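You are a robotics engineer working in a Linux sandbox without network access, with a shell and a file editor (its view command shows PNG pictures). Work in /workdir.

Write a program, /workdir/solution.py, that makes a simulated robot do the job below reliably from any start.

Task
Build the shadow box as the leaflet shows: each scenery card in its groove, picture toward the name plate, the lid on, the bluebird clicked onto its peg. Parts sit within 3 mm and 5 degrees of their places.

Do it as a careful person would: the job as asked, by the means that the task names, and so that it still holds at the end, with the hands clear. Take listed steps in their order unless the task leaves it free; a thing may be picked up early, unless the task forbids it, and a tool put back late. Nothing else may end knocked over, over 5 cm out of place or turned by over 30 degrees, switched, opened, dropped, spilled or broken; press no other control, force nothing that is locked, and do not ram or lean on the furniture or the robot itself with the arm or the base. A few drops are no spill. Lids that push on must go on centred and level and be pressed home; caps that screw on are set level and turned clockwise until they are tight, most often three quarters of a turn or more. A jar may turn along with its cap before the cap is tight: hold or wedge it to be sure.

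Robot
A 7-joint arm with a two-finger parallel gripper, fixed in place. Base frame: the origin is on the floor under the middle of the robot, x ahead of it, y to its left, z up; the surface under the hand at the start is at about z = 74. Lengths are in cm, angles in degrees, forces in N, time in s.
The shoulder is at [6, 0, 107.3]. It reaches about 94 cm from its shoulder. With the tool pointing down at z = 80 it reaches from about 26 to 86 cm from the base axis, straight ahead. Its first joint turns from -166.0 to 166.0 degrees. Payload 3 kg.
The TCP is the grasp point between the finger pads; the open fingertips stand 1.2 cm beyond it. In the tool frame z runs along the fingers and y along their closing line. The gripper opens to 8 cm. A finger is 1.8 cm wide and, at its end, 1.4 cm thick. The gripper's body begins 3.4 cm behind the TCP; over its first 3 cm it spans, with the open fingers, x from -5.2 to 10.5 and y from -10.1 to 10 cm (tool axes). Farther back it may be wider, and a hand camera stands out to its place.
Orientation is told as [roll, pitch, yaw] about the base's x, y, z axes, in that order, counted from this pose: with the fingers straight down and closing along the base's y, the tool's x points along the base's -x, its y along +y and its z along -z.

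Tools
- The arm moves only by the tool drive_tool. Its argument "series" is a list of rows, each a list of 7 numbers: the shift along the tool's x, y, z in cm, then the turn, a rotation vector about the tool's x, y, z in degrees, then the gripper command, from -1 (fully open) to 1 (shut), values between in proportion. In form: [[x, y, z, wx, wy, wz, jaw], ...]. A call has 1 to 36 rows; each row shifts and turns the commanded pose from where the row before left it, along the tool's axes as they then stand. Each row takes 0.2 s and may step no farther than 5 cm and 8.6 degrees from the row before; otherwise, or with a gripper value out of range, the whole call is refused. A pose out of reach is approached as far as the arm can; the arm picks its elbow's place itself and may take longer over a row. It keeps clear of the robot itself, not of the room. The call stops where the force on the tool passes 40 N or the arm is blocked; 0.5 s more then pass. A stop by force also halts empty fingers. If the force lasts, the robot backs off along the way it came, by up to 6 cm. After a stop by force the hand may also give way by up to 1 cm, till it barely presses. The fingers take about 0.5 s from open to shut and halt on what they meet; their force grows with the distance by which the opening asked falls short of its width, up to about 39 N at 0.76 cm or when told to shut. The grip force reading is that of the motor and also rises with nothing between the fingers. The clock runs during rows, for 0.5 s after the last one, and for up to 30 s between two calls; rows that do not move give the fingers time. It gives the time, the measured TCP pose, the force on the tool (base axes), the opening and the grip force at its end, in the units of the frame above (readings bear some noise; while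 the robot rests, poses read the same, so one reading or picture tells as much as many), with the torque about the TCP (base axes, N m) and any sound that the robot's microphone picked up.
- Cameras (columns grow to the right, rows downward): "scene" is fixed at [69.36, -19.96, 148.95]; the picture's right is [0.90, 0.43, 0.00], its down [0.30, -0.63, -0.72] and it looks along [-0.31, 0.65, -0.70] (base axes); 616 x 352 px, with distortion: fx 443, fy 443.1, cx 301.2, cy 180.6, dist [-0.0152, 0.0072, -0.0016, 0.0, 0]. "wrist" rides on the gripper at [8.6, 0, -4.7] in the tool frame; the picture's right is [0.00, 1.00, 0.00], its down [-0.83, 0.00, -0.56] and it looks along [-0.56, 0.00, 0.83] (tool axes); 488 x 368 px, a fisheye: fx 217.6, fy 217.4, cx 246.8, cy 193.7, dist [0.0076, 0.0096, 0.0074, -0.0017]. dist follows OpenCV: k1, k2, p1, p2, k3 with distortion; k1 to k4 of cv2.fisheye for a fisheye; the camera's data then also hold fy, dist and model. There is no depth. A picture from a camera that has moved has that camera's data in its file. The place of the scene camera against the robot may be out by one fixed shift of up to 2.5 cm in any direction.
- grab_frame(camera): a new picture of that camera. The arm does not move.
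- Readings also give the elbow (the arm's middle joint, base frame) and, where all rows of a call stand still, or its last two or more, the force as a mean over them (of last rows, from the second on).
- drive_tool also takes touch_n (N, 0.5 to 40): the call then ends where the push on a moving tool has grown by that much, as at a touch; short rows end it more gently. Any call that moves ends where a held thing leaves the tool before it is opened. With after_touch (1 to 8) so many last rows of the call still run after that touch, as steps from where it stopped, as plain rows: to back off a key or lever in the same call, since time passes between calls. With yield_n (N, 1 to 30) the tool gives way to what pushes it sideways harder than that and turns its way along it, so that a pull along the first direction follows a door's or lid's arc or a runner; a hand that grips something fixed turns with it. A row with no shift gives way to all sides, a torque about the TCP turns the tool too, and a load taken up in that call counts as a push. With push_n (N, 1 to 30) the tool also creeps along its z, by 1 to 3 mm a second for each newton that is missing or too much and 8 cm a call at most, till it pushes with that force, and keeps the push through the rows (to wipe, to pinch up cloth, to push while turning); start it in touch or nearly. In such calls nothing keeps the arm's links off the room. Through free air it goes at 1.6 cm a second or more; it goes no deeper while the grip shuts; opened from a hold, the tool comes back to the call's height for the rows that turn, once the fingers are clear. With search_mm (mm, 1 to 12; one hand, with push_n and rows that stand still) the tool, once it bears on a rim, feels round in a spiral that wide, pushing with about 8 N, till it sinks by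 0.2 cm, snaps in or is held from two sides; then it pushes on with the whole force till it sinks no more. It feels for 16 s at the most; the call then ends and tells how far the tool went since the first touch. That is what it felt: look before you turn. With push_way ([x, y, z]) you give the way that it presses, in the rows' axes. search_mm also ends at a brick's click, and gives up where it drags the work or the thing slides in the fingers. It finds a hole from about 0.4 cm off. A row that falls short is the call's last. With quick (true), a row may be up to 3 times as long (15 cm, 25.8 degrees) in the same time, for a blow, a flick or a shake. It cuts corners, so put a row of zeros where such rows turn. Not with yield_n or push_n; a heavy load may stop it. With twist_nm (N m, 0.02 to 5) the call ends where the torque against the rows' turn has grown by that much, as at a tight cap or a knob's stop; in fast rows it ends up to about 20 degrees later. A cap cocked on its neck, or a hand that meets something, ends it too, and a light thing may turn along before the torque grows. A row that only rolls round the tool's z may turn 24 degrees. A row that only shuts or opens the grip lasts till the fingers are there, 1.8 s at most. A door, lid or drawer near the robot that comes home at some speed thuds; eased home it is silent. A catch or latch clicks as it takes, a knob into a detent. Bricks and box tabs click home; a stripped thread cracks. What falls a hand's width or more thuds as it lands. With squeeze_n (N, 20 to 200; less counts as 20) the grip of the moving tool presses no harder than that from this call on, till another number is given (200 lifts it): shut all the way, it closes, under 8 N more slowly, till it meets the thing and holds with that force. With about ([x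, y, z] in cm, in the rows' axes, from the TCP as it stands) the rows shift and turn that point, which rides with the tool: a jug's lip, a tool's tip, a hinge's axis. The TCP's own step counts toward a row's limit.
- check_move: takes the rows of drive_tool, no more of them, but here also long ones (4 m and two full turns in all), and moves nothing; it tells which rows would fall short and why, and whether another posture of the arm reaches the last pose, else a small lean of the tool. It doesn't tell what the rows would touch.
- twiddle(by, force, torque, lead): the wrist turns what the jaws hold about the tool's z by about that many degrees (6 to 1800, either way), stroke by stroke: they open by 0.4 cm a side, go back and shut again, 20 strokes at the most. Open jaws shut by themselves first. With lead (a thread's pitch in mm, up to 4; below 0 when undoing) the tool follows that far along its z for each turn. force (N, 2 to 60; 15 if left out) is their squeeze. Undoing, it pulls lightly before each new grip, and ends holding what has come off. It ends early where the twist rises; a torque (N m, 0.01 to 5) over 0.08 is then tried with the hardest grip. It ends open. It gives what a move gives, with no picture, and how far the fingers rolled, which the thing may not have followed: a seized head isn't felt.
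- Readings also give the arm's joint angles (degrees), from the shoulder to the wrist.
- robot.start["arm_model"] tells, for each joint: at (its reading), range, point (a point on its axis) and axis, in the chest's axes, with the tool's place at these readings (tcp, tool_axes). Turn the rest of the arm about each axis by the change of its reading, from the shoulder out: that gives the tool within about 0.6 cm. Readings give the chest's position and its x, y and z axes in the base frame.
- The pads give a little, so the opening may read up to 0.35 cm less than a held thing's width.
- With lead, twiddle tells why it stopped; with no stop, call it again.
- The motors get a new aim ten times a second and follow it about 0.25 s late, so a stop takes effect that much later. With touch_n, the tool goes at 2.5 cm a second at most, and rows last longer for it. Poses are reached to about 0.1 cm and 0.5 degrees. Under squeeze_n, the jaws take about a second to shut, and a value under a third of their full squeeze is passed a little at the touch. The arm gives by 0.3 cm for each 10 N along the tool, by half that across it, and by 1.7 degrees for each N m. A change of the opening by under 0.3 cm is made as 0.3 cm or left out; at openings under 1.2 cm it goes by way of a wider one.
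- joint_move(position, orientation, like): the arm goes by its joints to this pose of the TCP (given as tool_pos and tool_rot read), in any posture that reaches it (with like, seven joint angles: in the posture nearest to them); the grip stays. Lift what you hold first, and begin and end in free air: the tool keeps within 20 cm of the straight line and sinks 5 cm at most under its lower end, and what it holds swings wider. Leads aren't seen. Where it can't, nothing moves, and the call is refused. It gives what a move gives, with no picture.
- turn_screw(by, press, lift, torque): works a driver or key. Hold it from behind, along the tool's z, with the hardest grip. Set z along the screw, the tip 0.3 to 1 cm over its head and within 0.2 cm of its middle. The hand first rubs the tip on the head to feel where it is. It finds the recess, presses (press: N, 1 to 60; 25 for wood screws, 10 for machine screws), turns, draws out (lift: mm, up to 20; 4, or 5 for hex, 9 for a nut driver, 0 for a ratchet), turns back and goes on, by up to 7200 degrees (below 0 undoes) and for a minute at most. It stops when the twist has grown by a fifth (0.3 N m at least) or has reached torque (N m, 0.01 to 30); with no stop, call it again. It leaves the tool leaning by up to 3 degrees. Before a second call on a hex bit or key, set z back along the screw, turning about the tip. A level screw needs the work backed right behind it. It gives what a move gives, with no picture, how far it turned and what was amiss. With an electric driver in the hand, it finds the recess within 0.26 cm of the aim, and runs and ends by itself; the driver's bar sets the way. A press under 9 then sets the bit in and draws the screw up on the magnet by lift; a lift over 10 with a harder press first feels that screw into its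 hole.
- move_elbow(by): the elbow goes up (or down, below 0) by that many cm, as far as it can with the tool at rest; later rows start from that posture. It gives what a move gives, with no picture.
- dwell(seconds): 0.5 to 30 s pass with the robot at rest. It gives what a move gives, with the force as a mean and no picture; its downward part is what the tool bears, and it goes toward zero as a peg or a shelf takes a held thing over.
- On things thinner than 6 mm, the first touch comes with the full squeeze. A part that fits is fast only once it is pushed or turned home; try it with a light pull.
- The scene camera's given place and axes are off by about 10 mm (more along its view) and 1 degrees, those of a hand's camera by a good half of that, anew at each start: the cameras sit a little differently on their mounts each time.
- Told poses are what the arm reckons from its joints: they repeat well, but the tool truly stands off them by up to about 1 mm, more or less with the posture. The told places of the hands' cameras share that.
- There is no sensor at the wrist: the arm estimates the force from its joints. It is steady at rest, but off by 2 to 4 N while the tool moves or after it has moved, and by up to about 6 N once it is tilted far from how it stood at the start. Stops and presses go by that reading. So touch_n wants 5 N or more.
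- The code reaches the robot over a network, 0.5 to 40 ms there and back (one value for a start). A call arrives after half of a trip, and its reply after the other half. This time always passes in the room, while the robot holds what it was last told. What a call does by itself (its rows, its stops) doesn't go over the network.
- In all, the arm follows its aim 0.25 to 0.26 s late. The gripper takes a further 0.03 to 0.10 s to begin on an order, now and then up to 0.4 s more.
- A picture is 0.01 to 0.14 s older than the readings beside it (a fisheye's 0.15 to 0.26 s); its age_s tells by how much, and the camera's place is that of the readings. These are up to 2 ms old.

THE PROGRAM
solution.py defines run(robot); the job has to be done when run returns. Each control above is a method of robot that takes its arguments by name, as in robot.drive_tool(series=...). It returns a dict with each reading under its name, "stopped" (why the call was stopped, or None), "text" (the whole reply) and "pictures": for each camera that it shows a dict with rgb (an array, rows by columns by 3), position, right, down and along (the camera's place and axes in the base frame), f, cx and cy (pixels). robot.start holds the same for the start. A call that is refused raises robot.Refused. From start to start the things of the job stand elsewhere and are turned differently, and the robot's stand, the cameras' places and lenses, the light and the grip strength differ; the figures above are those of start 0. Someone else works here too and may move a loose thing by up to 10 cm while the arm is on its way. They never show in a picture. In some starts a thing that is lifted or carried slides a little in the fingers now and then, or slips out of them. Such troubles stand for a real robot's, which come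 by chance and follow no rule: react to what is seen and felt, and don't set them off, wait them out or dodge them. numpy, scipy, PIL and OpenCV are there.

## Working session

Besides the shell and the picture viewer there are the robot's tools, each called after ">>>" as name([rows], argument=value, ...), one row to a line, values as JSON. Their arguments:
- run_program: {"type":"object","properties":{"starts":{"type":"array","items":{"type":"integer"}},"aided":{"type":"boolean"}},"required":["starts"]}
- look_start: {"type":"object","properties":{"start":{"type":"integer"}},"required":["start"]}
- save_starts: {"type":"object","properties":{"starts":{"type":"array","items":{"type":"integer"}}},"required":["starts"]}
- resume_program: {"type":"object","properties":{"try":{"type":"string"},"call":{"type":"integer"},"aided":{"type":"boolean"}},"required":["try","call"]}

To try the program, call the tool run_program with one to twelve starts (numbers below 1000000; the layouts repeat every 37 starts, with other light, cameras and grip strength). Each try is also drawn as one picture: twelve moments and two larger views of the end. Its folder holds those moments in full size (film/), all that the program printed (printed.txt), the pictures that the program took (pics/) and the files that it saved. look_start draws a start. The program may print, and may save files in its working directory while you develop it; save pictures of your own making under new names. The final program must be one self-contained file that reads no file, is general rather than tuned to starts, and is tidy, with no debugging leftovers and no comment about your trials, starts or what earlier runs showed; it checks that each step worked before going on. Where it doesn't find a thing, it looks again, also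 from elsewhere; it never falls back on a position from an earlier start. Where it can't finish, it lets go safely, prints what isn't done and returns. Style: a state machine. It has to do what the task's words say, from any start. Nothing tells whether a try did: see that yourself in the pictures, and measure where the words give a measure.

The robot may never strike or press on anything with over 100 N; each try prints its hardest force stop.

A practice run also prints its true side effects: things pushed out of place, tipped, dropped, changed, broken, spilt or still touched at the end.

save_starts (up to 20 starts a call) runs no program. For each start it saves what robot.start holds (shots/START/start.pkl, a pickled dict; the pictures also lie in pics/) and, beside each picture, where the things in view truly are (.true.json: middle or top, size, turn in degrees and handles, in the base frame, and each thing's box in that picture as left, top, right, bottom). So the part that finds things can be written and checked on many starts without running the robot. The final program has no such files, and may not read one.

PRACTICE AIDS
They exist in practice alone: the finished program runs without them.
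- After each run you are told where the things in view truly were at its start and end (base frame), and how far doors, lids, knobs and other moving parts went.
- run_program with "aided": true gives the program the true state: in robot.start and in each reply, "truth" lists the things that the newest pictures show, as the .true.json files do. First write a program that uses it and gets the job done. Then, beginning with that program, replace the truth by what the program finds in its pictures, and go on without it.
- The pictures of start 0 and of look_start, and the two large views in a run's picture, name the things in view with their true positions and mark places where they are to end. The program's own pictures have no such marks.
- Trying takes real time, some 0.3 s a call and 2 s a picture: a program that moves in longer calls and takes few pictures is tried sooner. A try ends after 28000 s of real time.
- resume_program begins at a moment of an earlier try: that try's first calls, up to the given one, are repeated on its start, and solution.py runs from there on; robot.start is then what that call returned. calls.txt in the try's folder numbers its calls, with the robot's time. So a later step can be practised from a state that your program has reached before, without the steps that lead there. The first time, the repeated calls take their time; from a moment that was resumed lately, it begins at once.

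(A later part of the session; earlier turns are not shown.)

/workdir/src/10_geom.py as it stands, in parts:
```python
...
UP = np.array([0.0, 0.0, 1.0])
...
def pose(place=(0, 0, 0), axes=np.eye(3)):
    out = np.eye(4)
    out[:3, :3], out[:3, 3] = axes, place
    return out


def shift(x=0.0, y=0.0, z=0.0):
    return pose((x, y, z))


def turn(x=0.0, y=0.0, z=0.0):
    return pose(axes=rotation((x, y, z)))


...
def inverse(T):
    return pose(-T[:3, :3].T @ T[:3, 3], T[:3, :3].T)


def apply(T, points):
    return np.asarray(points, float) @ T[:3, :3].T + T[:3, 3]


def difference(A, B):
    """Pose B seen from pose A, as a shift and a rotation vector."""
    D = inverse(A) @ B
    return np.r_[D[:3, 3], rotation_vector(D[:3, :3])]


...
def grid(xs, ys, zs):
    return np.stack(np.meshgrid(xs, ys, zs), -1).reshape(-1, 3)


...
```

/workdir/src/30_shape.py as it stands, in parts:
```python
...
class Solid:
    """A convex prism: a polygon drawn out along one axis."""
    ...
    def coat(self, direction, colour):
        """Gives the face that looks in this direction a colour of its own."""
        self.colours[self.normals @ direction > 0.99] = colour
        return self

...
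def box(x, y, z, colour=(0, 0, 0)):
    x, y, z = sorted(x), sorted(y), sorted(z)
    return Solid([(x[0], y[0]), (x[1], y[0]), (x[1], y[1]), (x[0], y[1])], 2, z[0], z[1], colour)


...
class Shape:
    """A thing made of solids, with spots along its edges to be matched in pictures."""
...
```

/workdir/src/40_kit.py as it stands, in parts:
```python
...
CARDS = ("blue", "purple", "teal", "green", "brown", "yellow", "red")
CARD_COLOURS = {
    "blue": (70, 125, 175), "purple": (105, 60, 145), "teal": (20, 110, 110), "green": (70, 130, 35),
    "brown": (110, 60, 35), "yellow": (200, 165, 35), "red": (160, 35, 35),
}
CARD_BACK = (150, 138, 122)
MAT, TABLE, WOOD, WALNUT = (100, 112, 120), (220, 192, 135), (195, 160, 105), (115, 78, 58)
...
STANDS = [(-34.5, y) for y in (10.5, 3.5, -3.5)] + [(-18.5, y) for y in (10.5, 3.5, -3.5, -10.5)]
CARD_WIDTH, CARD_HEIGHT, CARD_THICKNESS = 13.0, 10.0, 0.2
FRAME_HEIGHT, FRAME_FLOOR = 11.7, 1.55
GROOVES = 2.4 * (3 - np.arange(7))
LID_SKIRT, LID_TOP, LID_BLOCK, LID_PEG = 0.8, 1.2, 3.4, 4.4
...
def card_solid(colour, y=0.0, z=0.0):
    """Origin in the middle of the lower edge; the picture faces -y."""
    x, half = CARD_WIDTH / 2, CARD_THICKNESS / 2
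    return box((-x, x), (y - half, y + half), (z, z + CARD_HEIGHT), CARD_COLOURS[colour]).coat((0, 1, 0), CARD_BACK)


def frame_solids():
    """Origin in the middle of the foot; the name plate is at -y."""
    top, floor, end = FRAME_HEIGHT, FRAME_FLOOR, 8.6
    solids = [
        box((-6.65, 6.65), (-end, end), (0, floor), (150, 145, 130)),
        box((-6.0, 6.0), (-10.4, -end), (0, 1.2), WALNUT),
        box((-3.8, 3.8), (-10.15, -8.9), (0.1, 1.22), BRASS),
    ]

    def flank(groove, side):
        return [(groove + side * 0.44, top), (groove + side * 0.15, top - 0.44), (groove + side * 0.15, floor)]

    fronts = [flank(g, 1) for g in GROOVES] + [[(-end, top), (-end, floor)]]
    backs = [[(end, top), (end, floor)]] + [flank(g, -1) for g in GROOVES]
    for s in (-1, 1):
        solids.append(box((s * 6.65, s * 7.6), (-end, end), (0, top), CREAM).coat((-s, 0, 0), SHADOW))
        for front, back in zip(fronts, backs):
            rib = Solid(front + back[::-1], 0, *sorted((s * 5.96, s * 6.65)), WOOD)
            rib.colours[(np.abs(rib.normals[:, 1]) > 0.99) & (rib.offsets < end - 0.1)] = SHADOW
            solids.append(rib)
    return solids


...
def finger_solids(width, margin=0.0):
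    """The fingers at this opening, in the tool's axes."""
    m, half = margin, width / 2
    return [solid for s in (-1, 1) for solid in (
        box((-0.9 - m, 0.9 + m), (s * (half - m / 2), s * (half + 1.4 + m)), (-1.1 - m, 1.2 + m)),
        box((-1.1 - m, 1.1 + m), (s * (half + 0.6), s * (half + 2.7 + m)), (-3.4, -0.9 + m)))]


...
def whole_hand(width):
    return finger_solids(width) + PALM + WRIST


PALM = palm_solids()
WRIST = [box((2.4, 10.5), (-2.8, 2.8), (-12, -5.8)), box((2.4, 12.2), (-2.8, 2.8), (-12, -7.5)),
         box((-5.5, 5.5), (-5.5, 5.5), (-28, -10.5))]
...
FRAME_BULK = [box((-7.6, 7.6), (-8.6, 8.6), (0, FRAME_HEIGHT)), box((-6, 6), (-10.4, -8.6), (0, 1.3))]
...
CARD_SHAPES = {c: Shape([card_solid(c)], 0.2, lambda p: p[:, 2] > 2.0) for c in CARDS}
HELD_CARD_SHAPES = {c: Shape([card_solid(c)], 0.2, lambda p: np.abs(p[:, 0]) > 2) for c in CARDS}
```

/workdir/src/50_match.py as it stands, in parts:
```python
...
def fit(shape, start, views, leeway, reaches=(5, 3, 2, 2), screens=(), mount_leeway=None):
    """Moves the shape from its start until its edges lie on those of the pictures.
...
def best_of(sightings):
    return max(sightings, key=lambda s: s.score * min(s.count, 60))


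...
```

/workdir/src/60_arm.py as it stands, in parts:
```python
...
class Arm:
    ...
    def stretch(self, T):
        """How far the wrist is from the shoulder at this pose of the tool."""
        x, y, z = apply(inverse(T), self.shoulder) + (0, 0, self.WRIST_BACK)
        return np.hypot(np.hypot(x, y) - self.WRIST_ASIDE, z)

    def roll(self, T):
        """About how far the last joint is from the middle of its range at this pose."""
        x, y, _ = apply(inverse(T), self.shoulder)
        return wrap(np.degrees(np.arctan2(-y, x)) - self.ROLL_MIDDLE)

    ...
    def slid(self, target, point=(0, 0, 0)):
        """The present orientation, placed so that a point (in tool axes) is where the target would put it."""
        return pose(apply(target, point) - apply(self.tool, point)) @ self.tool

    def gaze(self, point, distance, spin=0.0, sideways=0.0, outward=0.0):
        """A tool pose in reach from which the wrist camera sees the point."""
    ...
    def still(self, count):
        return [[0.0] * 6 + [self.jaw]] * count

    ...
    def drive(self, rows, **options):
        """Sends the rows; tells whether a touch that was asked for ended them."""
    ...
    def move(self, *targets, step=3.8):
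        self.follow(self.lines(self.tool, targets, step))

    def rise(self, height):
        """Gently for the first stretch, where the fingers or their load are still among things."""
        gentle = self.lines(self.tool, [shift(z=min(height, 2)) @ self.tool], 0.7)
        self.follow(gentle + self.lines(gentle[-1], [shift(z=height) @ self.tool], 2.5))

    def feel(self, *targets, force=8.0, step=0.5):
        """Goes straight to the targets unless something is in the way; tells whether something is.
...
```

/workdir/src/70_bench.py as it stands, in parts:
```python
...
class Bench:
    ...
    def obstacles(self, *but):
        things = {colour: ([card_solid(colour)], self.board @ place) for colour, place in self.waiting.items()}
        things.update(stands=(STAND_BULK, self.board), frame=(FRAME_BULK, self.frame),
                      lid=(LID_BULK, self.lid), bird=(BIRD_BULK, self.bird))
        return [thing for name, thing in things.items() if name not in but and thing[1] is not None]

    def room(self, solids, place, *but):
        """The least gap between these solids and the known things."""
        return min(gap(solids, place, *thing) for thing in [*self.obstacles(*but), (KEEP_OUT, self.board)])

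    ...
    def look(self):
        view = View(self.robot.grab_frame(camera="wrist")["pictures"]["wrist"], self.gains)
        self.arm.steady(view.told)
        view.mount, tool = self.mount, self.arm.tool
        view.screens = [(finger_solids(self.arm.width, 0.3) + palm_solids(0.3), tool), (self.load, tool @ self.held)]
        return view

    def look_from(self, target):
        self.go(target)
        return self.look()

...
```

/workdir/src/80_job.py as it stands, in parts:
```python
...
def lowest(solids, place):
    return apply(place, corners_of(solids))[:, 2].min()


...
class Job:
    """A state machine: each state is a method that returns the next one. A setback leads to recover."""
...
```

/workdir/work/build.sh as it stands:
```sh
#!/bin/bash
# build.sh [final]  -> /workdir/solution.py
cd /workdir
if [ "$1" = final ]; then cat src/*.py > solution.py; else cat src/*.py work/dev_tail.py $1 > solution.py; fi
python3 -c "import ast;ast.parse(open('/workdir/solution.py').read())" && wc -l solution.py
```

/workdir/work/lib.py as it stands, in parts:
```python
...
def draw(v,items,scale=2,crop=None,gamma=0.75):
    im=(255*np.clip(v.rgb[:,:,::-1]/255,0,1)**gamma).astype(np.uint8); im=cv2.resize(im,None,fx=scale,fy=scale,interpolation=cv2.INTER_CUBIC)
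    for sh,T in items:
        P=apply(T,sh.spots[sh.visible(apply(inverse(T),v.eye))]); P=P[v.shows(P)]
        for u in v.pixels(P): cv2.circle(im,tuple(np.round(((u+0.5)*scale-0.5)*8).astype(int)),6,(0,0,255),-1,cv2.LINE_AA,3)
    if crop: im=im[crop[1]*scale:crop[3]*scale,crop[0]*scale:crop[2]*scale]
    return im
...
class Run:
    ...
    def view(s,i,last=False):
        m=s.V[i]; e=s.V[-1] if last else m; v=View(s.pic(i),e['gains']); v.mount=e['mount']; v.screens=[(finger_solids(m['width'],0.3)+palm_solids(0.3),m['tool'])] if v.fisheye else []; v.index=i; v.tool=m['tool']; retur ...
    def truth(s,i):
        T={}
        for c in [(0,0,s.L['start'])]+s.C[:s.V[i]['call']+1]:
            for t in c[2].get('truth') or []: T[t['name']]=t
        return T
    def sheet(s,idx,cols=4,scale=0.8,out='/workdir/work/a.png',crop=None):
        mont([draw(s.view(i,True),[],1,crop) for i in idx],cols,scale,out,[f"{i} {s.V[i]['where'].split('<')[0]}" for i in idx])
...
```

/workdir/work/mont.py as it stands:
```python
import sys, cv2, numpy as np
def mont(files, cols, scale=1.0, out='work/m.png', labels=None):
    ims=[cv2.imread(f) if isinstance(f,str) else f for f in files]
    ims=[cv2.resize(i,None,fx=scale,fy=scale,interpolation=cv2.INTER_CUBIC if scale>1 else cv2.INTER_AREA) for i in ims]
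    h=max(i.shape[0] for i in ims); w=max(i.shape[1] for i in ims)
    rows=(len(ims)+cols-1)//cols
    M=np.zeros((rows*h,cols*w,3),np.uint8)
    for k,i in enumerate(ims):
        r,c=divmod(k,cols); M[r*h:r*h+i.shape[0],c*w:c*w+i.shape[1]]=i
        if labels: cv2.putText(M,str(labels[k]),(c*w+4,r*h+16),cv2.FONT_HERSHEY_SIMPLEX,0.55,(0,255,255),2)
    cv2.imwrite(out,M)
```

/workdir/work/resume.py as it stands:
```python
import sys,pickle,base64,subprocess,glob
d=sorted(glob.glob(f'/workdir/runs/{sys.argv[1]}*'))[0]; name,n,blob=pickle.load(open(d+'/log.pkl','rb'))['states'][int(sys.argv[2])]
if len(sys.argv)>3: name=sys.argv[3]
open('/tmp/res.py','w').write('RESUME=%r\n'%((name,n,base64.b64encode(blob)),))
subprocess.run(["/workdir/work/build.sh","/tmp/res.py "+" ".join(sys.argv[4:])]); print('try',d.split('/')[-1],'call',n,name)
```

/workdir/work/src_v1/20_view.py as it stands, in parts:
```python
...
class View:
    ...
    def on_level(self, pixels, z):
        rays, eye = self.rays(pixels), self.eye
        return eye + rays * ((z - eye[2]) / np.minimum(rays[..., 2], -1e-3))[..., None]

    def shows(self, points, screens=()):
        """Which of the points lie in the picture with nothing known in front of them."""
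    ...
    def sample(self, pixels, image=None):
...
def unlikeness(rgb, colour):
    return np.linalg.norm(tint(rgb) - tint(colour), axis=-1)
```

View /workdir/work/a.png

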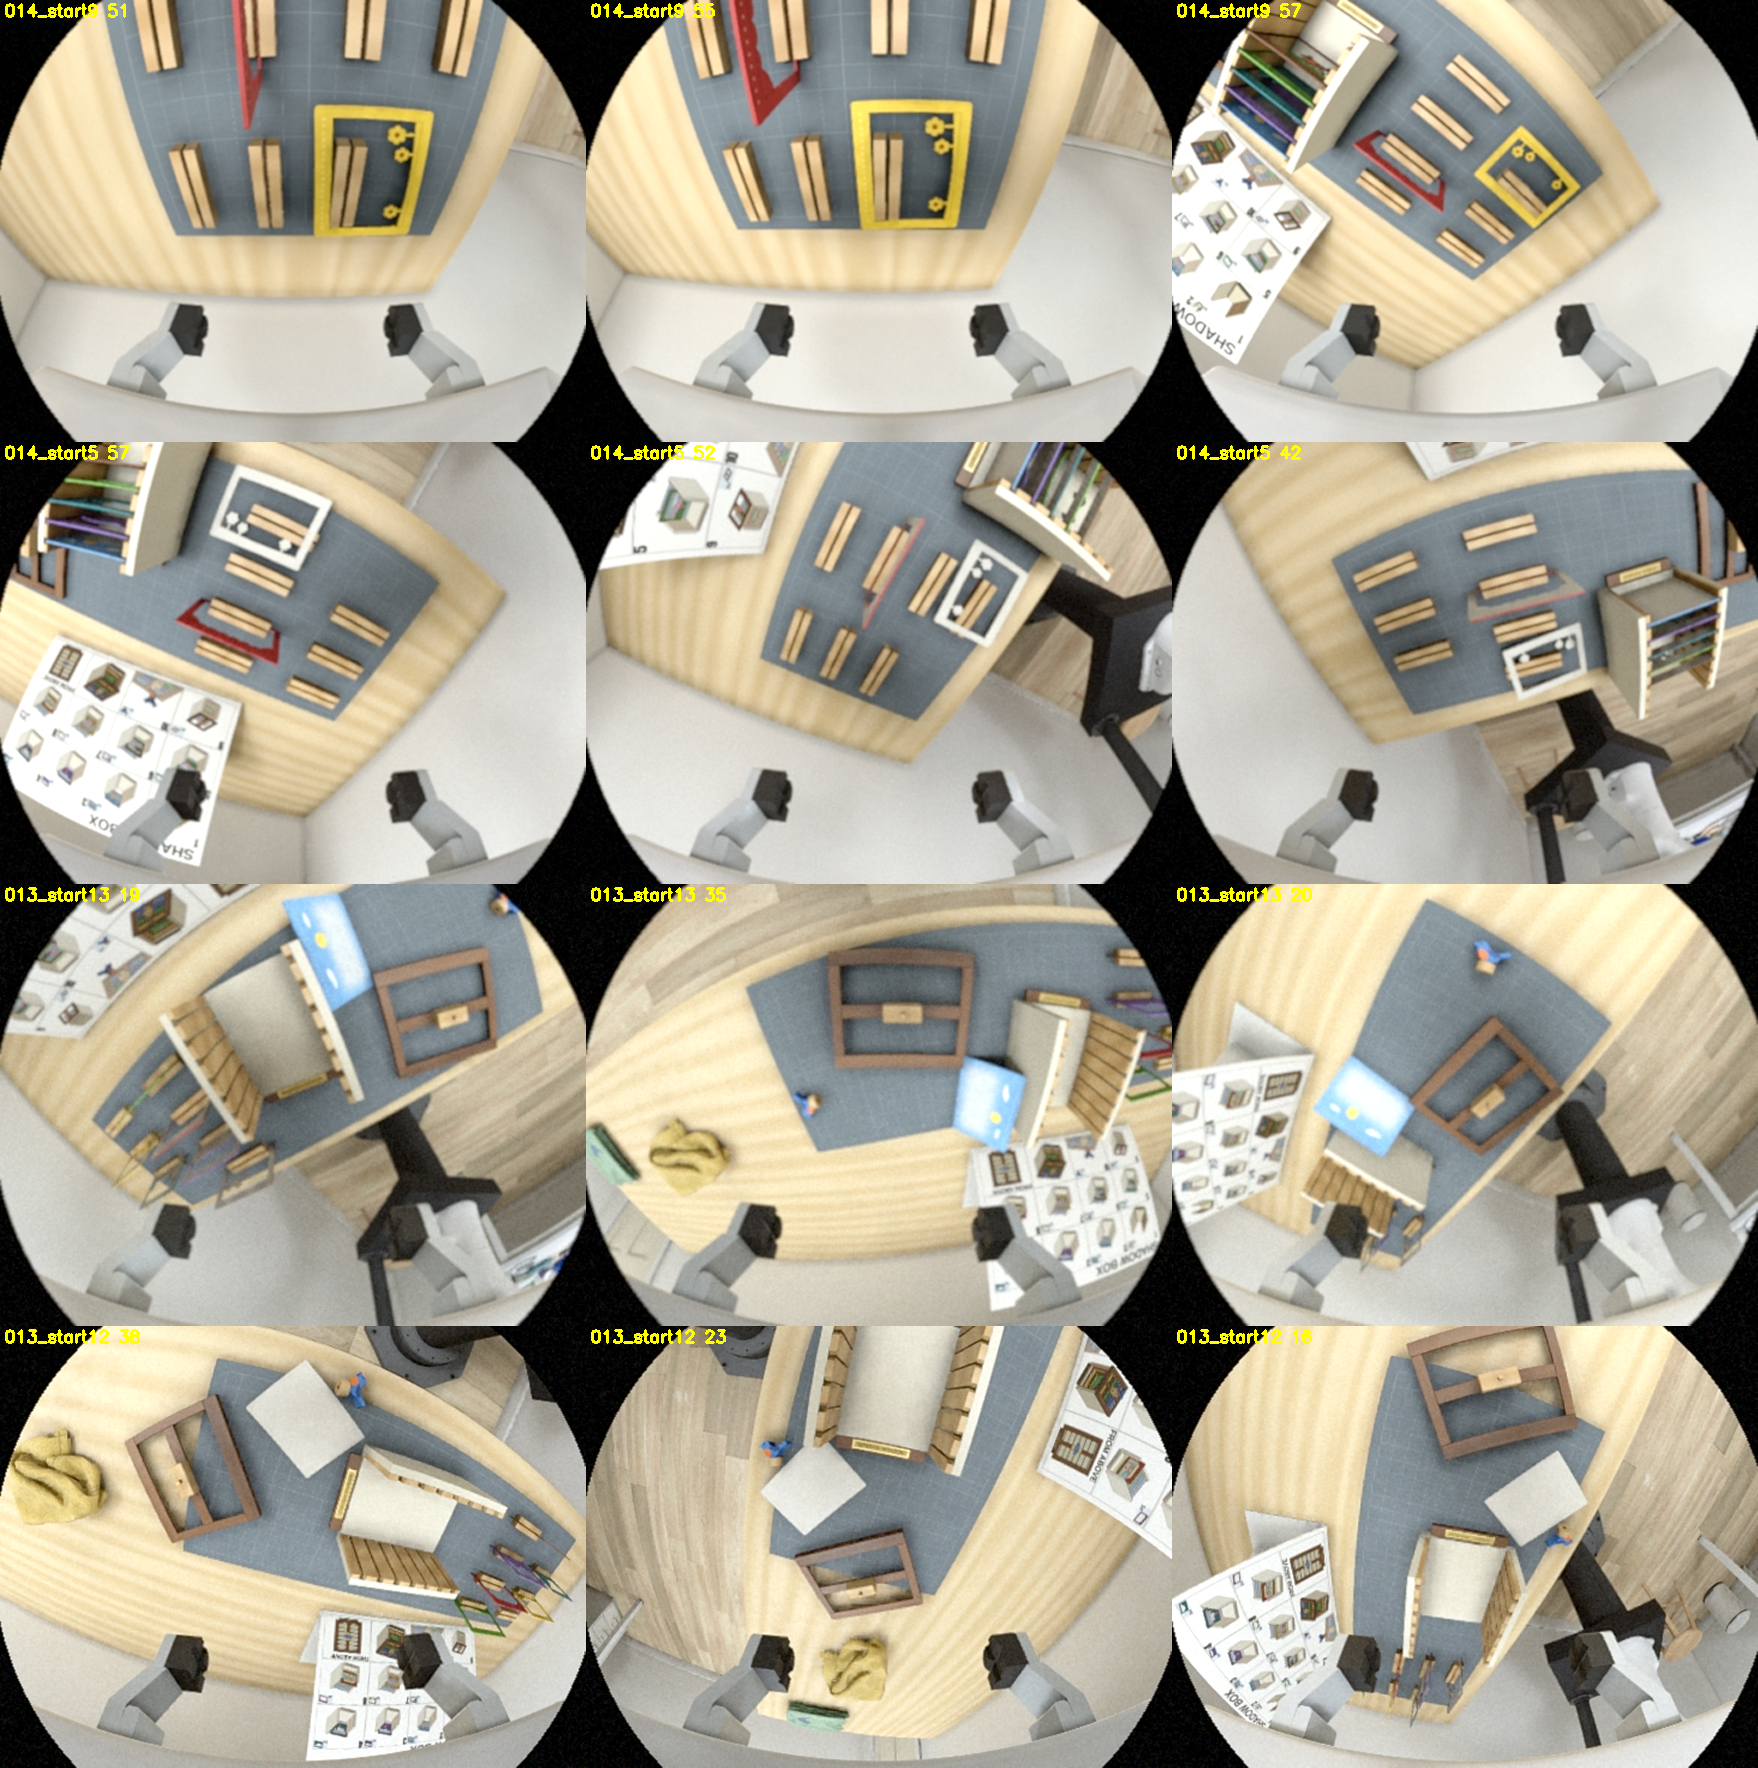

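```bash
cd /workdir
python3 - <<'E'
import re
p='/workdir/src/40_kit.py'; s=open(p).read()
s=s.replace('''def frame_solids():''','''# What stands in each card's window, roughly, as convex outlines in x and z.
SCENERY = {
    "blue": [[(-5.5, 1.3), (-5.5, 8.7), (5.5, 8.7), (5.5, 1.3)]],
    "purple": [[(-5.5, 1.3), (-5.5, 5.6), (-3.6, 6.5), (-0.8, 4.6), (-0.8, 1.3)],
               [(-0.8, 1.3), (-0.8, 4.6), (2.2, 5.8), (5.5, 4.6), (5.5, 1.3)]],
    "teal": [[(-5.5, 1.3), (-5.5, 3.2), (5.5, 3.2), (5.5, 1.3)], [(-5.1, 3.2), (-4.3, 6.0), (-3.5, 3.2)],
             [(1.8, 3.2), (2.6, 6.4), (3.3, 3.2)], [(3.3, 3.2), (4.5, 7.9), (5.5, 3.2)]],
    "green": [[(-5.5, 1.3), (-5.5, 3.1), (-2.0, 2.8), (1.0, 1.9), (1.0, 1.3)], [(1.0, 1.3), (1.0, 1.9), (5.5, 2.5), (5.5, 1.3)]],
    "brown": [[(-5.5, 4.8), (-5.5, 6.2), (-3.5, 7.3), (-0.8, 7.4), (0.5, 6.2), (0.3, 4.6)]],
    "yellow": [[(-4.4, 1.3), (-4.4, 3.8), (-3.0, 3.8), (-3.0, 1.3)], [(1.9, 1.3), (1.9, 3.6), (4.8, 4.4), (4.8, 1.3)]],
    "red": [[(-5.5, 8.1), (-5.5, 8.7), (5.5, 8.7), (5.5, 8.1)],
            [(-5.5, 6.8), (-5.5, 8.1), (-4.0, 8.1)], [(5.5, 6.8), (5.5, 8.1), (4.0, 8.1)]],
}


def pierced_card(colour):
    """The card as its four borders and its scenery."""
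    half, x = CARD_THICKNESS / 2, CARD_WIDTH / 2
    spans = [((-x, x), (0, CARD_RAIL)), ((-x, x), (CARD_HEIGHT - CARD_RAIL, CARD_HEIGHT))]
    spans += [((s * (x - CARD_STILE), s * x), (CARD_RAIL, CARD_HEIGHT - CARD_RAIL)) for s in (-1, 1)]
    solids = [box(across, (-half, half), up, CARD_COLOURS[colour]) for across, up in spans]
    solids += [Solid(outline, 1, -half, half, CARD_COLOURS[colour]) for outline in SCENERY[colour]]
    return [solid.coat((0, 1, 0), CARD_BACK) for solid in solids]


def on_card_border(spots):
    return (np.abs(spots[:, 0]) > CARD_WIDTH / 2 - CARD_STILE - 0.01) | (np.abs(spots[:, 2] - 5) > 5 - CARD_RAIL - 0.01)


def frame_solids():''')
s=s.replace('''CARD_WIDTH, CARD_HEIGHT, CARD_THICKNESS = 13.0, 10.0, 0.2
''','''CARD_WIDTH, CARD_HEIGHT, CARD_THICKNESS = 13.0, 10.0, 0.2
CARD_STILE, CARD_RAIL = 1.0, 1.3  # the widths of a card's borders: beside its window, and over and under it
''')
s=s.replace('''HELD_CARD_SHAPES =''','''WHOLE_CARD_SHAPES = {c: Shape(pierced_card(c), 0.3, on_card_border) for c in CARDS}
HELD_CARD_SHAPES =''')
open(p,'w').write(s)
E
cat > work/fall.py <<'E'
from lib import *
def card_paint(rgb, colour):
    """How much each pixel looks like this card's front, and like a card's back, rather than like the bench."""
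    bench = np.min([unlikeness(rgb, c) for c in (MAT, TABLE, WOOD, WALNUT)], axis=0)
    front = np.min([unlikeness(rgb, np.multiply(CARD_COLOURS[colour], k)) for k in (1, 1.4)], axis=0)
    back = unlikeness(rgb, (195, 190, 178))
    return [np.float32(np.clip(0.5 + 6 * (np.minimum(bench, most) - unlike), 0, 1)) for unlike, most in ((front, 0.45), (back, 0.2))]
if __name__=='__main__':
  ims=[]
  for name,c,idx in (('014_start9','yellow',(51,57)),('014_start5','yellow',(57,42)),('013_start13','blue',(19,35)),('013_start12','blue',(38,23))):
    r=Run(name)
    for i in idx:
        v=r.view(i); f,b=card_paint(v.rgb,c); ims+= [np.uint8(255*np.stack([b,b,f],-1))]
  mont(ims,4,0.9,'a.png',['']*len(ims))
E
cd work && python3 fall.py
```

```text
(no output)
```

View /workdir/work/a.png

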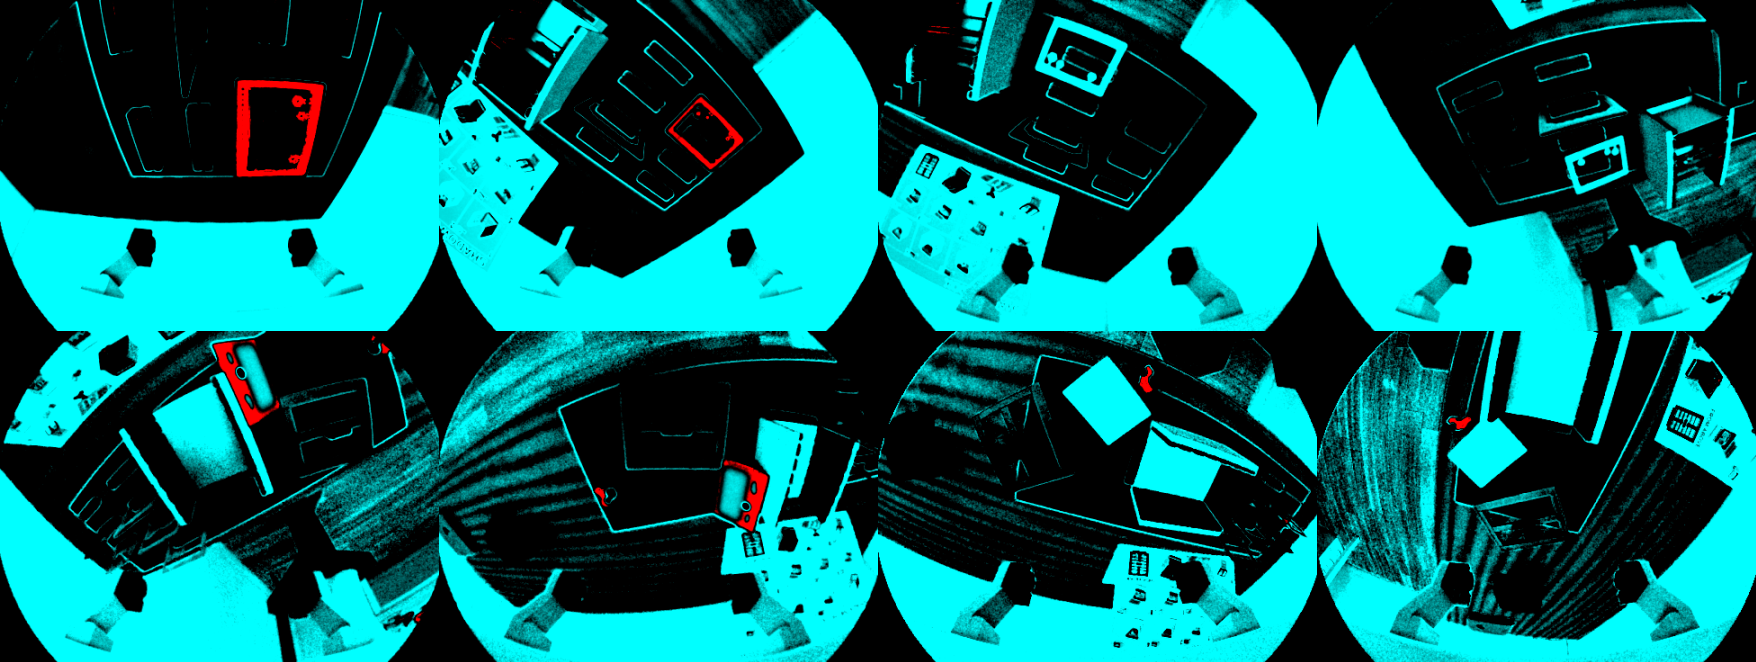

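```bash
cd /workdir && cat >> src/50_match.py <<'E'


def card_paint(rgb, colour):
    """How much each pixel looks like this card's picture, and like a card's back, rather than like the bench."""
    bench = np.min([unlikeness(rgb, c) for c in (MAT, TABLE, WOOD, WALNUT)], axis=0)
    front = np.min([unlikeness(rgb, np.multiply(CARD_COLOURS[colour], k)) for k in (1, 1.4)], axis=0)
    return [np.float32(np.clip(12 * (np.minimum(bench, most) - unlike), -1, 1))
            for unlike, most in ((front, 0.45), (unlikeness(rgb, CARD_BACK_LIT), 0.2))]


def card_evidence(view, colour, board, screens):
    """A picture of 1 where the card shows, -1 where it cannot be, and 0 where there is no telling."""
    front, back = card_paint(view.rgb, colour)
    pixels = grid(np.arange(0, front.shape[1], 3), np.arange(0, front.shape[0], 3), 0)[:, :2]
    ground = view.on_level(pixels, board[2, 3])
    plain = view.shows(ground, screens) & np.all(np.abs(apply(inverse(board), ground)[:, :2]) < (50, 19), axis=1)
    plain = cv2.erode(np.uint8(plain).reshape(-1, len(front[0, ::3])), np.ones((3, 3)))
    plain = cv2.resize(plain, front.shape[::-1], interpolation=cv2.INTER_NEAREST)
    return np.maximum(front, np.where(plain, back, 0))


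def search_card(colour, views, board, spot, screens):
    """Likely poses of a card that lies or leans anyhow near the spot: the fittest of many, bred over some rounds."""
    cell, random = 0.5, np.random.default_rng(len(views))
    span, levels = np.arange(-25, 25, cell), np.arange(-2, 15, cell)
    area = pose((*spot[:2], board[2, 3]))
    points = apply(area, grid(span, span, levels))
    field = np.mean([view.sample(view.pixels(points), card_evidence(view, colour, board, screens)) * view.shows(points)
                     for view in views], axis=0)
    field = np.pad(field.reshape(len(span), len(span), -1).transpose(1, 0, 2), 1)

    probes = grid(np.arange(-7, 7.1), 0, np.arange(-0.6, 11, 0.93))
    inside = np.any([np.max(probes @ s.normals.T - s.offsets, 1) < 0 for s in pierced_card(colour)], axis=0)
    weights = np.where(inside, 1 / inside.sum(), -0.6 / (~inside).sum())
    probes -= (0, 0, CARD_HEIGHT / 2)

    def merits(places, turns):
        cells = (probes @ turns.as_matrix().transpose(0, 2, 1) + places[:, None] - points[0]) / cell + 1.5
        return field[tuple(np.clip(cells.astype(int), 0, np.array(field.shape) - 1).transpose(2, 0, 1))] @ weights

    def breed(places, turns, spreads, kept):
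        for spread in spreads:
            parents = np.r_[:len(places), random.integers(len(places), size=10 * kept)]
            noise = random.normal(size=(len(parents), 6)) * spread * (np.arange(len(parents)) >= len(places))[:, None]
            places = places[parents] + noise[:, :3]
            turns = Rotation.from_rotvec(10 * noise[:, 3:], degrees=True) * turns[parents]
            best = np.argsort(-merits(places, turns))[:kept]
            places, turns = places[best], turns[best]
        return places, turns

    odds = np.exp(8 * field[1:-1, 1:-1, 1:-1].transpose(1, 0, 2).ravel().astype(float))
    count, out = 4000, []
    for tilt in (8, 8, 25, 25, 60, 60):
        turns = Rotation.from_euler("xzyz", np.c_[90 + 180 * random.integers(2, size=count), random.uniform(0, 360, count),
                                                  random.normal(0, tilt, count), random.uniform(0, 360, count)], degrees=True)
    return out
E
python3 - <<'E'
p='/workdir/src/50_match.py'; s=open(p).read()
i=s.index('    odds = np.exp(8 * field')
s=s[:i]+'''    odds = np.exp(8 * field[1:-1, 1:-1, 1:-1].transpose(1, 0, 2).ravel().astype(float))
    count, out = 3000, []
    for tilt in (6, 6, 20, 20, 50, 50):
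        turns = Rotation.from_euler("x", 90 + 180 * random.integers(2, size=(count, 1)), degrees=True)
        turns = Rotation.from_rotvec(random.uniform(0, 2 * np.pi, (count, 1)) * UP) * turns
        turns = Rotation.from_rotvec(random.normal(0, tilt, (count, 3)) * (1, 1, 0), degrees=True) * turns
        places = points[random.choice(len(points), count, p=odds / odds.sum())]
        places = places - turns.apply(random.choice(probes[inside], count))
        places, turns = breed(places, turns, np.geomspace(1.5, 0.15, 14), 80)
        out.append(pose(places[0], turns[0].as_matrix()) @ shift(z=-CARD_HEIGHT / 2))
    return out
'''
open(p,'w').write(s)
p='/workdir/src/40_kit.py'; s=open(p).read()
s=s.replace("CARD_BACK = (150, 138, 122)","CARD_BACK, CARD_BACK_LIT = (150, 138, 122), (195, 190, 178)")
open(p,'w').write(s)
E
cat > work/t30.py <<'E'
from lib import *
ims=[];labs=[]
for name,c,idx in (('014_start9','yellow',(37,42,47,57)),('014_start5','yellow',(37,42,47,57)),('013_start13','blue',(19,35,14,25)),('013_start12','blue',(38,23,33,28))):
    r=Run(name); V=[r.view(i) for i in idx]; m=r.V[idx[0]]
    t=r.truth(len(r.V)-1)[c+' scenery card']; board=m['board']
    screens=[(FRAME_BULK,m['frame'])]+[([card_solid(k)],board@p) for k,p in m['waiting'].items() if k!=c]
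    t0=time.time(); out=search_card(c,V,board,np.array(t['centre'])+(5,-6,0),screens); print(name,t,time.time()-t0)
    S=[]
    for T in out:
        s=fit(WHOLE_CARD_SHAPES[c],T,V,(1,1,1,8,8,8),(6,4,3,2,2),screens); S.append(s)
        print('   ',apply(T,(0,0,5)),T[:3,1],T[:3,2],'->',apply(s.pose,(0,0,5)),s.pose[:3,1],s.pose[:3,2],round(s.score,2),s.count)
    b=best_of(S)
    for v in V[:2]: ims.append(draw(v,[(WHOLE_CARD_SHAPES[c],b.pose)],1)); labs.append(name)
mont(ims,4,0.95,'a.png',labs)
E
cd work && python3 t30.py
```

```text
014_start9 {'name': 'yellow scenery card', 'centre': [0.2, 72.0, 75.9], 'size': [13.0, 0.2, 10.0], 'yaw': -43.0, 'tilt': 90, 'foot_top_z': [74.9, 76.8]} 1.4526119232177734
    [ 0.02 72.09 75.66] [ 0.07 -0.1   0.99] [0.67 0.74 0.03] -> [-1.6  72.04 74.77] [-0.14 -0.37  0.92] [0.66 0.66 0.36] 0.31 1531
    [-0.09 72.05 75.59] [-0.07  0.08 -0.99] [0.68 0.74 0.01] -> [-0.   71.95 75.9 ] [-0.1   0.09 -0.99] [ 0.69  0.73 -0.  ] 0.94 1481
    [ 0.04 72.04 76.09] [-0.07  0.09 -0.99] [0.66 0.75 0.02] -> [-0.   71.95 75.9 ] [-0.1   0.09 -0.99] [ 0.69  0.73 -0.  ] 0.94 1481
    [ 0.04 72.12 75.83] [-0.07  0.08 -0.99] [0.67 0.74 0.01] -> [-0.   71.95 75.9 ] [-0.1   0.09 -0.99] [ 0.69  0.73 -0.  ] 0.94 1481
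    [ 0.03 72.09 76.02] [-0.07  0.09 -0.99] [0.67 0.74 0.02] -> [-0.   71.95 75.9 ] [-0.1   0.09 -0.99] [ 0.69  0.73 -0.  ] 0.94 1481
    [ 0.09 72.07 75.83] [-0.1   0.09 -0.99] [0.66 0.75 0.  ] -> [-0.   71.95 75.9 ] [-0.1   0.09 -0.99] [ 0.69  0.73 -0.  ] 0.94 1481
014_start5 {'name': 'yellow scenery card', 'centre': [28.1, 49.1, 75.9], 'size': [13.0, 0.2, 10.0], 'yaw': -45.0, 'tilt': 90, 'foot_top_z': [74.9, 76.8]} 1.3190255165100098
    [28.23 49.23 75.93] [ 0.13 -0.05  0.99] [-0.7  -0.71  0.05] -> [28.2  49.24 75.79] [ 0.08 -0.09  0.99] [-0.7  -0.71 -0.01] 0.89 1562
    [28.17 49.26 75.84] [ 0.11 -0.09  0.99] [-0.71 -0.7   0.01] -> [28.2  49.24 75.79] [ 0.08 -0.09  0.99] [-0.7  -0.71 -0.01] 0.89 1562
    [28.21 49.24 75.99] [ 0.07 -0.06  1.  ] [-0.71 -0.71  0.01] -> [28.2  49.24 75.79] [ 0.08 -0.09  0.99] [-0.7  -0.71 -0.01] 0.89 1562
    [28.21 49.23 76.08] [ 0.11 -0.11  0.99] [-0.73 -0.69  0.  ] -> [28.2  49.24 75.79] [ 0.08 -0.09  0.99] [-0.7  -0.71 -0.01] 0.89 1562
    [28.19 49.25 75.95] [ 0.15 -0.04  0.99] [-0.7  -0.71  0.08] -> [28.2  49.24 75.79] [ 0.08 -0.09  0.99] [-0.7  -0.71 -0.01] 0.89 1562
    [28.17 49.21 76.01] [ 0.13 -0.07  0.99] [-0.72 -0.69  0.04] -> [28.2  49.24 75.79] [ 0.08 -0.09  0.99] [-0.7  -0.71 -0.01] 0.89 1562
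013_start13 {'name': 'blue scenery card', 'centre': [58.8, 51.0, 78.5], 'size': [13.0, 0.2, 10.0], 'yaw': 33.0, 'tilt': 44, 'foot_top_z': [74.9, 82.2]} 1.345700979232788
    [58.09 51.2  78.79] [-0.44  0.63 -0.65] [-0.23  0.62  0.75] -> [58.84 51.05 78.62] [-0.38  0.6  -0.7 ] [-0.39  0.58  0.71] 0.92 790
    [58.16 51.24 79.03] [ 0.47 -0.62  0.63] [-0.21  0.62  0.76] -> [58.35 51.16 79.23] [ 0.46 -0.63  0.62] [-0.3   0.55  0.78] 0.32 882
    [58.4  51.17 78.45] [ 0.45 -0.63  0.63] [ 0.23 -0.6  -0.77] -> [58.79 51.37 78.39] [ 0.41 -0.66  0.62] [ 0.37 -0.5  -0.78] 0.47 889
    [57.2  53.29 81.09] [-0.58  0.81  0.05] [-0.11 -0.15  0.98] -> [57.5  53.61 81.1 ] [-0.55  0.83  0.06] [-0.17 -0.18  0.97] 0.34 891
    [57.19 53.31 81.04] [ 0.58 -0.81 -0.05] [-0.12 -0.14  0.98] -> [57.28 53.5  80.87] [ 0.56 -0.82 -0.07] [-0.17 -0.2   0.96] 0.29 905
    [57.22 53.33 80.6 ] [ 0.6  -0.8  -0.07] [ 0.07  0.14 -0.99] -> [57.45 53.52 80.45] [ 0.58 -0.81 -0.08] [ 0.17  0.21 -0.96] 0.3 920
013_start12 {'name': 'blue scenery card', 'centre': [60.8, 10.7, 75.0], 'size': [13.0, 0.2, 10.0], 'yaw': -79.0, 'tilt': 90, 'foot_top_z': [74.9, 75.1]} 1.3057832717895508
    [60.89 10.55 75.31] [ 0.01 -0.03  1.  ] [ 0.98  0.2  -0.  ] -> [60.92 10.72 75.07] [-0.    0.01  1.  ] [0.98 0.2  0.  ] 0.99 699
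    [60.93 10.56 75.41] [ 0.04  0.01 -1.  ] [-0.98 -0.21 -0.04] -> [60.91 10.72 75.05] [ 0.01 -0.   -1.  ] [-0.98 -0.2  -0.01] 0.7 699
    [60.97 10.55 75.21] [-0.02  0.02 -1.  ] [ 0.98  0.2  -0.01] -> [60.91 10.72 75.05] [ 0.01 -0.   -1.  ] [0.98 0.2  0.01] 0.7 699
    [60.95 10.58 75.09] [ 0.04 -0.02  1.  ] [-0.98 -0.19  0.03] -> [60.92 10.72 75.07] [-0.    0.01  1.  ] [-0.98 -0.2  -0.  ] 0.99 699
    [60.97 10.55 75.13] [ 0.    0.04 -1.  ] [-0.98 -0.19 -0.01] -> [60.91 10.72 75.05] [ 0.01 -0.   -1.  ] [-0.98 -0.2  -0.01] 0.7 699
    [60.92 10.53 75.26] [-0.   -0.01  1.  ] [-0.98 -0.21 -0.  ] -> [60.92 10.72 75.07] [-0.    0.01  1.  ] [-0.98 -0.2  -0.  ] 0.99 699
```

```bash
cd /workdir && cat > work/x_pinch.py <<'E'
LEAN=30; SIDE=None
def _test(self):
    arm,bench=self.arm,self.bench; c='yellow'
    bench.waiting.pop(c,None); spot=np.array([0,72,75.9])
    views=[bench.look_from(arm.gaze(spot,26,*a)) for a in ((0,0,0),(0,25,10),(0,-25,10))]
    screens=bench.obstacles('stands','lid','bird')
    seen=best_of(fit(WHOLE_CARD_SHAPES[c],T,views,(1,1,1,8,8,8),(6,4,3,2,2),screens) for T in search_card(c,views,bench.board,spot,screens)[:3])
    card=seen.pose; up=np.sign(card[2,1])
    side=-np.sign(card[2,0])
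    best=None
    for spin in (0,180):
        down=-up*np.array([0,1,0])*np.cos(np.radians(LEAN))-UP*np.sin(np.radians(LEAN))
        y=np.array([1,0,0.])*(1 if spin==0 else -1)
        axes=np.c_[np.cross(y,down),y,down]
        tips=apply(pose(axes=axes),grid((-0.9,0.9),0,1.2)); tip=tips[np.argmin(tips[:,1]*up)]
        grip=pose(np.array([side*6,-up*0.1,7.0])-tip,axes)
        tool=card@grip; print('spin',spin,arm.roll(tool),arm.stretch(tool),bench.room(whole_hand(2.0),tool),lowest(PALM+WRIST,tool),lowest(finger_solids(2),tool))
        if best is None or abs(arm.roll(tool))<abs(arm.roll(card@best)): best=grip
    tool=card@best; arm.jaw=1-2.0/4
    bench.look_from(shift(z=4)@tool)
    arm.move(shift(z=1.0)@tool,step=1)
    print('touch',arm.feel(arm.slid(shift(z=-0.6)@tool),force=6,step=0.15), difference(tool,arm.tool))
    arm.drive(arm.still(3)); bench.look()
    arm.jaw=1.0; arm.drive(arm.still(7),squeeze_n=20); bench.look()
    held=inverse(arm.tool)@card
    arm.rise(8); v=bench.look(); 
    s=fit(WHOLE_CARD_SHAPES[c],arm.tool@held,[v],(0.5,0.5,0.5,8,8,8),(10,7,5,3,2,2))
    arm.drive(arm.still(7),squeeze_n=200); v=bench.look(); 
    s=fit(WHOLE_CARD_SHAPES[c],arm.tool@held,[v],(0.5,0.5,0.5,8,8,8),(10,7,5,3,2,2))
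    arm.move(shift(z=-7.5)@arm.tool,step=1); arm.grip(2); arm.rise(8); bench.look()
    return None
Job.test=_test
E
python3 work/resume.py 014_start9 23 test work/x_pinch.py
```

```text
1835 solution.py
try 014_start9 call 147 test
```

>>> resume_program(try="014_start9", call=147, aided=true)

```text
start 9: the program ran to its end; ended at 268 s after 23 calls; force stops 0; side effects: none; picture: runs/019_start9/film.png
truly, at the start (base frame, cm): shadow box frame middle [28.1, 52.7, 80.7], turned -45.0 degrees; blue scenery card middle [10.9, 84.2, 79.9], turned -45.0 degrees; purple scenery card middle [12.2, 63.0, 79.9], turned -45.0 degrees; teal scenery card middle [0.9, 74.3, 79.9], turned -45.0 degrees; green scenery card middle [22.1, 72.8, 79.9], turned -45.0 degrees; brown scenery card middle [7.1, 57.9, 79.9], turned -45.0 degrees; yellow scenery card middle [5.9, 79.3, 79.9], turned -45.0 degrees; red scenery card middle [17.0, 67.8, 79.9], turned -45.0 degrees; shadow box lid middle [43.9, 38.8, 77.1], turned -45.0 degrees; wooden bluebird middle [28.2, 28.9, 75.6], turned -73.0 degrees; shadow box project board middle [27.7, 52.3, 75.2], turned -45.0 degrees; shadow box leaflet middle [54.9, 67.7, 87.3], turned -50.0 degrees
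truly, at the end (base frame, cm): shadow box frame middle [28.2, 52.7, 80.7], turned -45.0 degrees; blue scenery card middle [34.0, 58.4, 81.5], turned -45.0 degrees; purple scenery card middle [32.2, 56.7, 81.5], turned -45.0 degrees; teal scenery card middle [30.6, 55.0, 81.5], turned -45.0 degrees; green scenery card middle [28.9, 53.3, 81.5], turned -45.0 degrees; yellow scenery card middle [0.2, 72.0, 75.9], turned -43.0 degrees; red scenery card middle [17.4, 68.1, 79.9], turned -45.0 degrees; shadow box lid middle [43.9, 38.8, 77.1], turned -45.0 degrees; shadow box project board middle [27.7, 52.3, 75.2], turned -45.0 degrees
Not done: yellow, red, lid, bird
SETBACKS [] heard []
cpu 2 s, calls 170, views 9
```

```bash
cd /workdir && cut -c1-230 runs/019_start9/trace.txt; cd work; python3 -c "
from lib import *
r=Run('019_start9'); r.sheet(range(3,9),3,1.2)"
```

```text
#148 239s <lambda> 20r  p[0.06, 71.64, 95.6] r[0.0, 0.0, 95.0] F[0.4, -0.2, -0.2] w7.98 q7 7.1  
#150 241s <lambda> 6r  p[8.57, 69.1, 93.47] r[25.3, -9.9, 92.3] F[-1.4, -1.3, -0.5] w7.98 q7 -19.8  
#152 244s <lambda> 10r  p[-7.94, 67.74, 93.33] r[-25.2, -9.8, 96.8] F[0.4, -0.3, -0.3] w7.98 q7 36.3  
  fit held v[0, 1, 2] <lambda> at [-3.39 68.36 75.84] yaw -43.31 lean 89.43 moved [-0.12 -0.28 -0.25 -0.12  1.95 -0.53] score 0.91 n 1173
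  fit held v[0, 1, 2] <lambda> at [-3.39 68.36 75.84] yaw -43.32 lean 89.42 moved [-0.07 -0.24 -0.15 -1.49  0.35 -1.32] score 0.91 n 1173
  fit held v[0, 1, 2] <lambda> at [-3.39 68.36 75.84] yaw -43.32 lean 89.43 moved [-0.2   0.14 -0.09  2.22  1.74 -1.64] score 0.91 n 1173
spin 0 -100.13627873105622 67.77720684863287 -1.325681217305302 75.99801068965667 74.68339097996191
spin 180 79.86372126894378 67.77720684863287 -1.325681217305302 76.88034694434752 74.68339097996191
#154 249s <lambda> 16r  p[5.76, 69.1, 80.45] r[8.4, 29.2, 51.1] F[-0.3, -1.6, 0.3] w1.98 q7 31.4  
#156 251s <lambda> 5r  p[5.87, 69.29, 77.97] r[7.4, 26.9, 49.5] F[-3.7, -5.7, 11.8] w1.98 q7 32.2  
#157 252s feel<<lambda> 15r {'touch_n': 6} p[5.92, 69.37, 77.9] r[7.1, 26.1, 49.1] F[-0.7, -2.3, -0.7] w1.98 q7 32.6 stopped in row 4: the force on the tool changed by as much as was asked; the commanded pos 
#158 254s feel<<lambda> 14r {'touch_n': 6} p[5.79, 69.39, 77.71] r[7.1, 26.1, 49.0] F[-2.0, -2.0, 1.8] w1.98 q7 32.7 stopped in row 5: the force on the tool changed by as much as was asked; the commanded pos 
touch True [ 0.38  0.33 -1.16  0.78 -3.25  1.34]
#159 255s <lambda> 3r  p[5.79, 69.32, 77.74] r[7.1, 26.5, 49.2] F[-2.3, -2.8, 1.0] w1.98 q7 32.6  
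#161 257s <lambda> 7r {'squeeze_n': 20} p[5.87, 69.4, 77.78] r[6.9, 26.3, 48.8] F[-1.0, -3.2, 1.7] w0.0 q7 32.9  
#163 259s rise<<lambda> 8r  p[5.93, 69.34, 85.67] r[7.3, 26.9, 49.3] F[-0.4, -0.9, -1.1] w0.0 q7 34.2  
  fit held v[6] <lambda> at [-2.43 67.67 82.68] yaw -41.19 lean 86.53 moved [ 1.23  1.    0.19  3.47 -0.85 26.07] score 0.27 n 286
#165 261s <lambda> 7r {'squeeze_n': 200} p[5.93, 69.34, 85.67] r[7.3, 26.9, 49.3] F[-0.4, -0.9, -1.1] w0.0 q7 34.2  
  fit held v[7] <lambda> at [-2.39 67.64 82.68] yaw -41.09 lean 86.49 moved [ 1.27  0.98  0.19  3.5  -0.88 27.04] score 0.26 n 285
#167 264s <lambda> 10r  p[6.0, 69.39, 78.22] r[7.3, 26.9, 49.3] F[0.7, -1.1, 1.1] w0.0 q7 32.6  
#168 265s grip<<lambda> 5r  p[6.0, 69.39, 78.22] r[7.3, 26.9, 49.3] F[0.8, -1.1, 1.1] w2.0 q7 32.6  
#169 268s rise<<lambda> 8r  p[5.99, 69.4, 86.17] r[7.3, 26.9, 49.3] F[-0.3, 0.4, -0.6] w2.0 q7 34.5  
Not done: yellow, red, lid, bird
```

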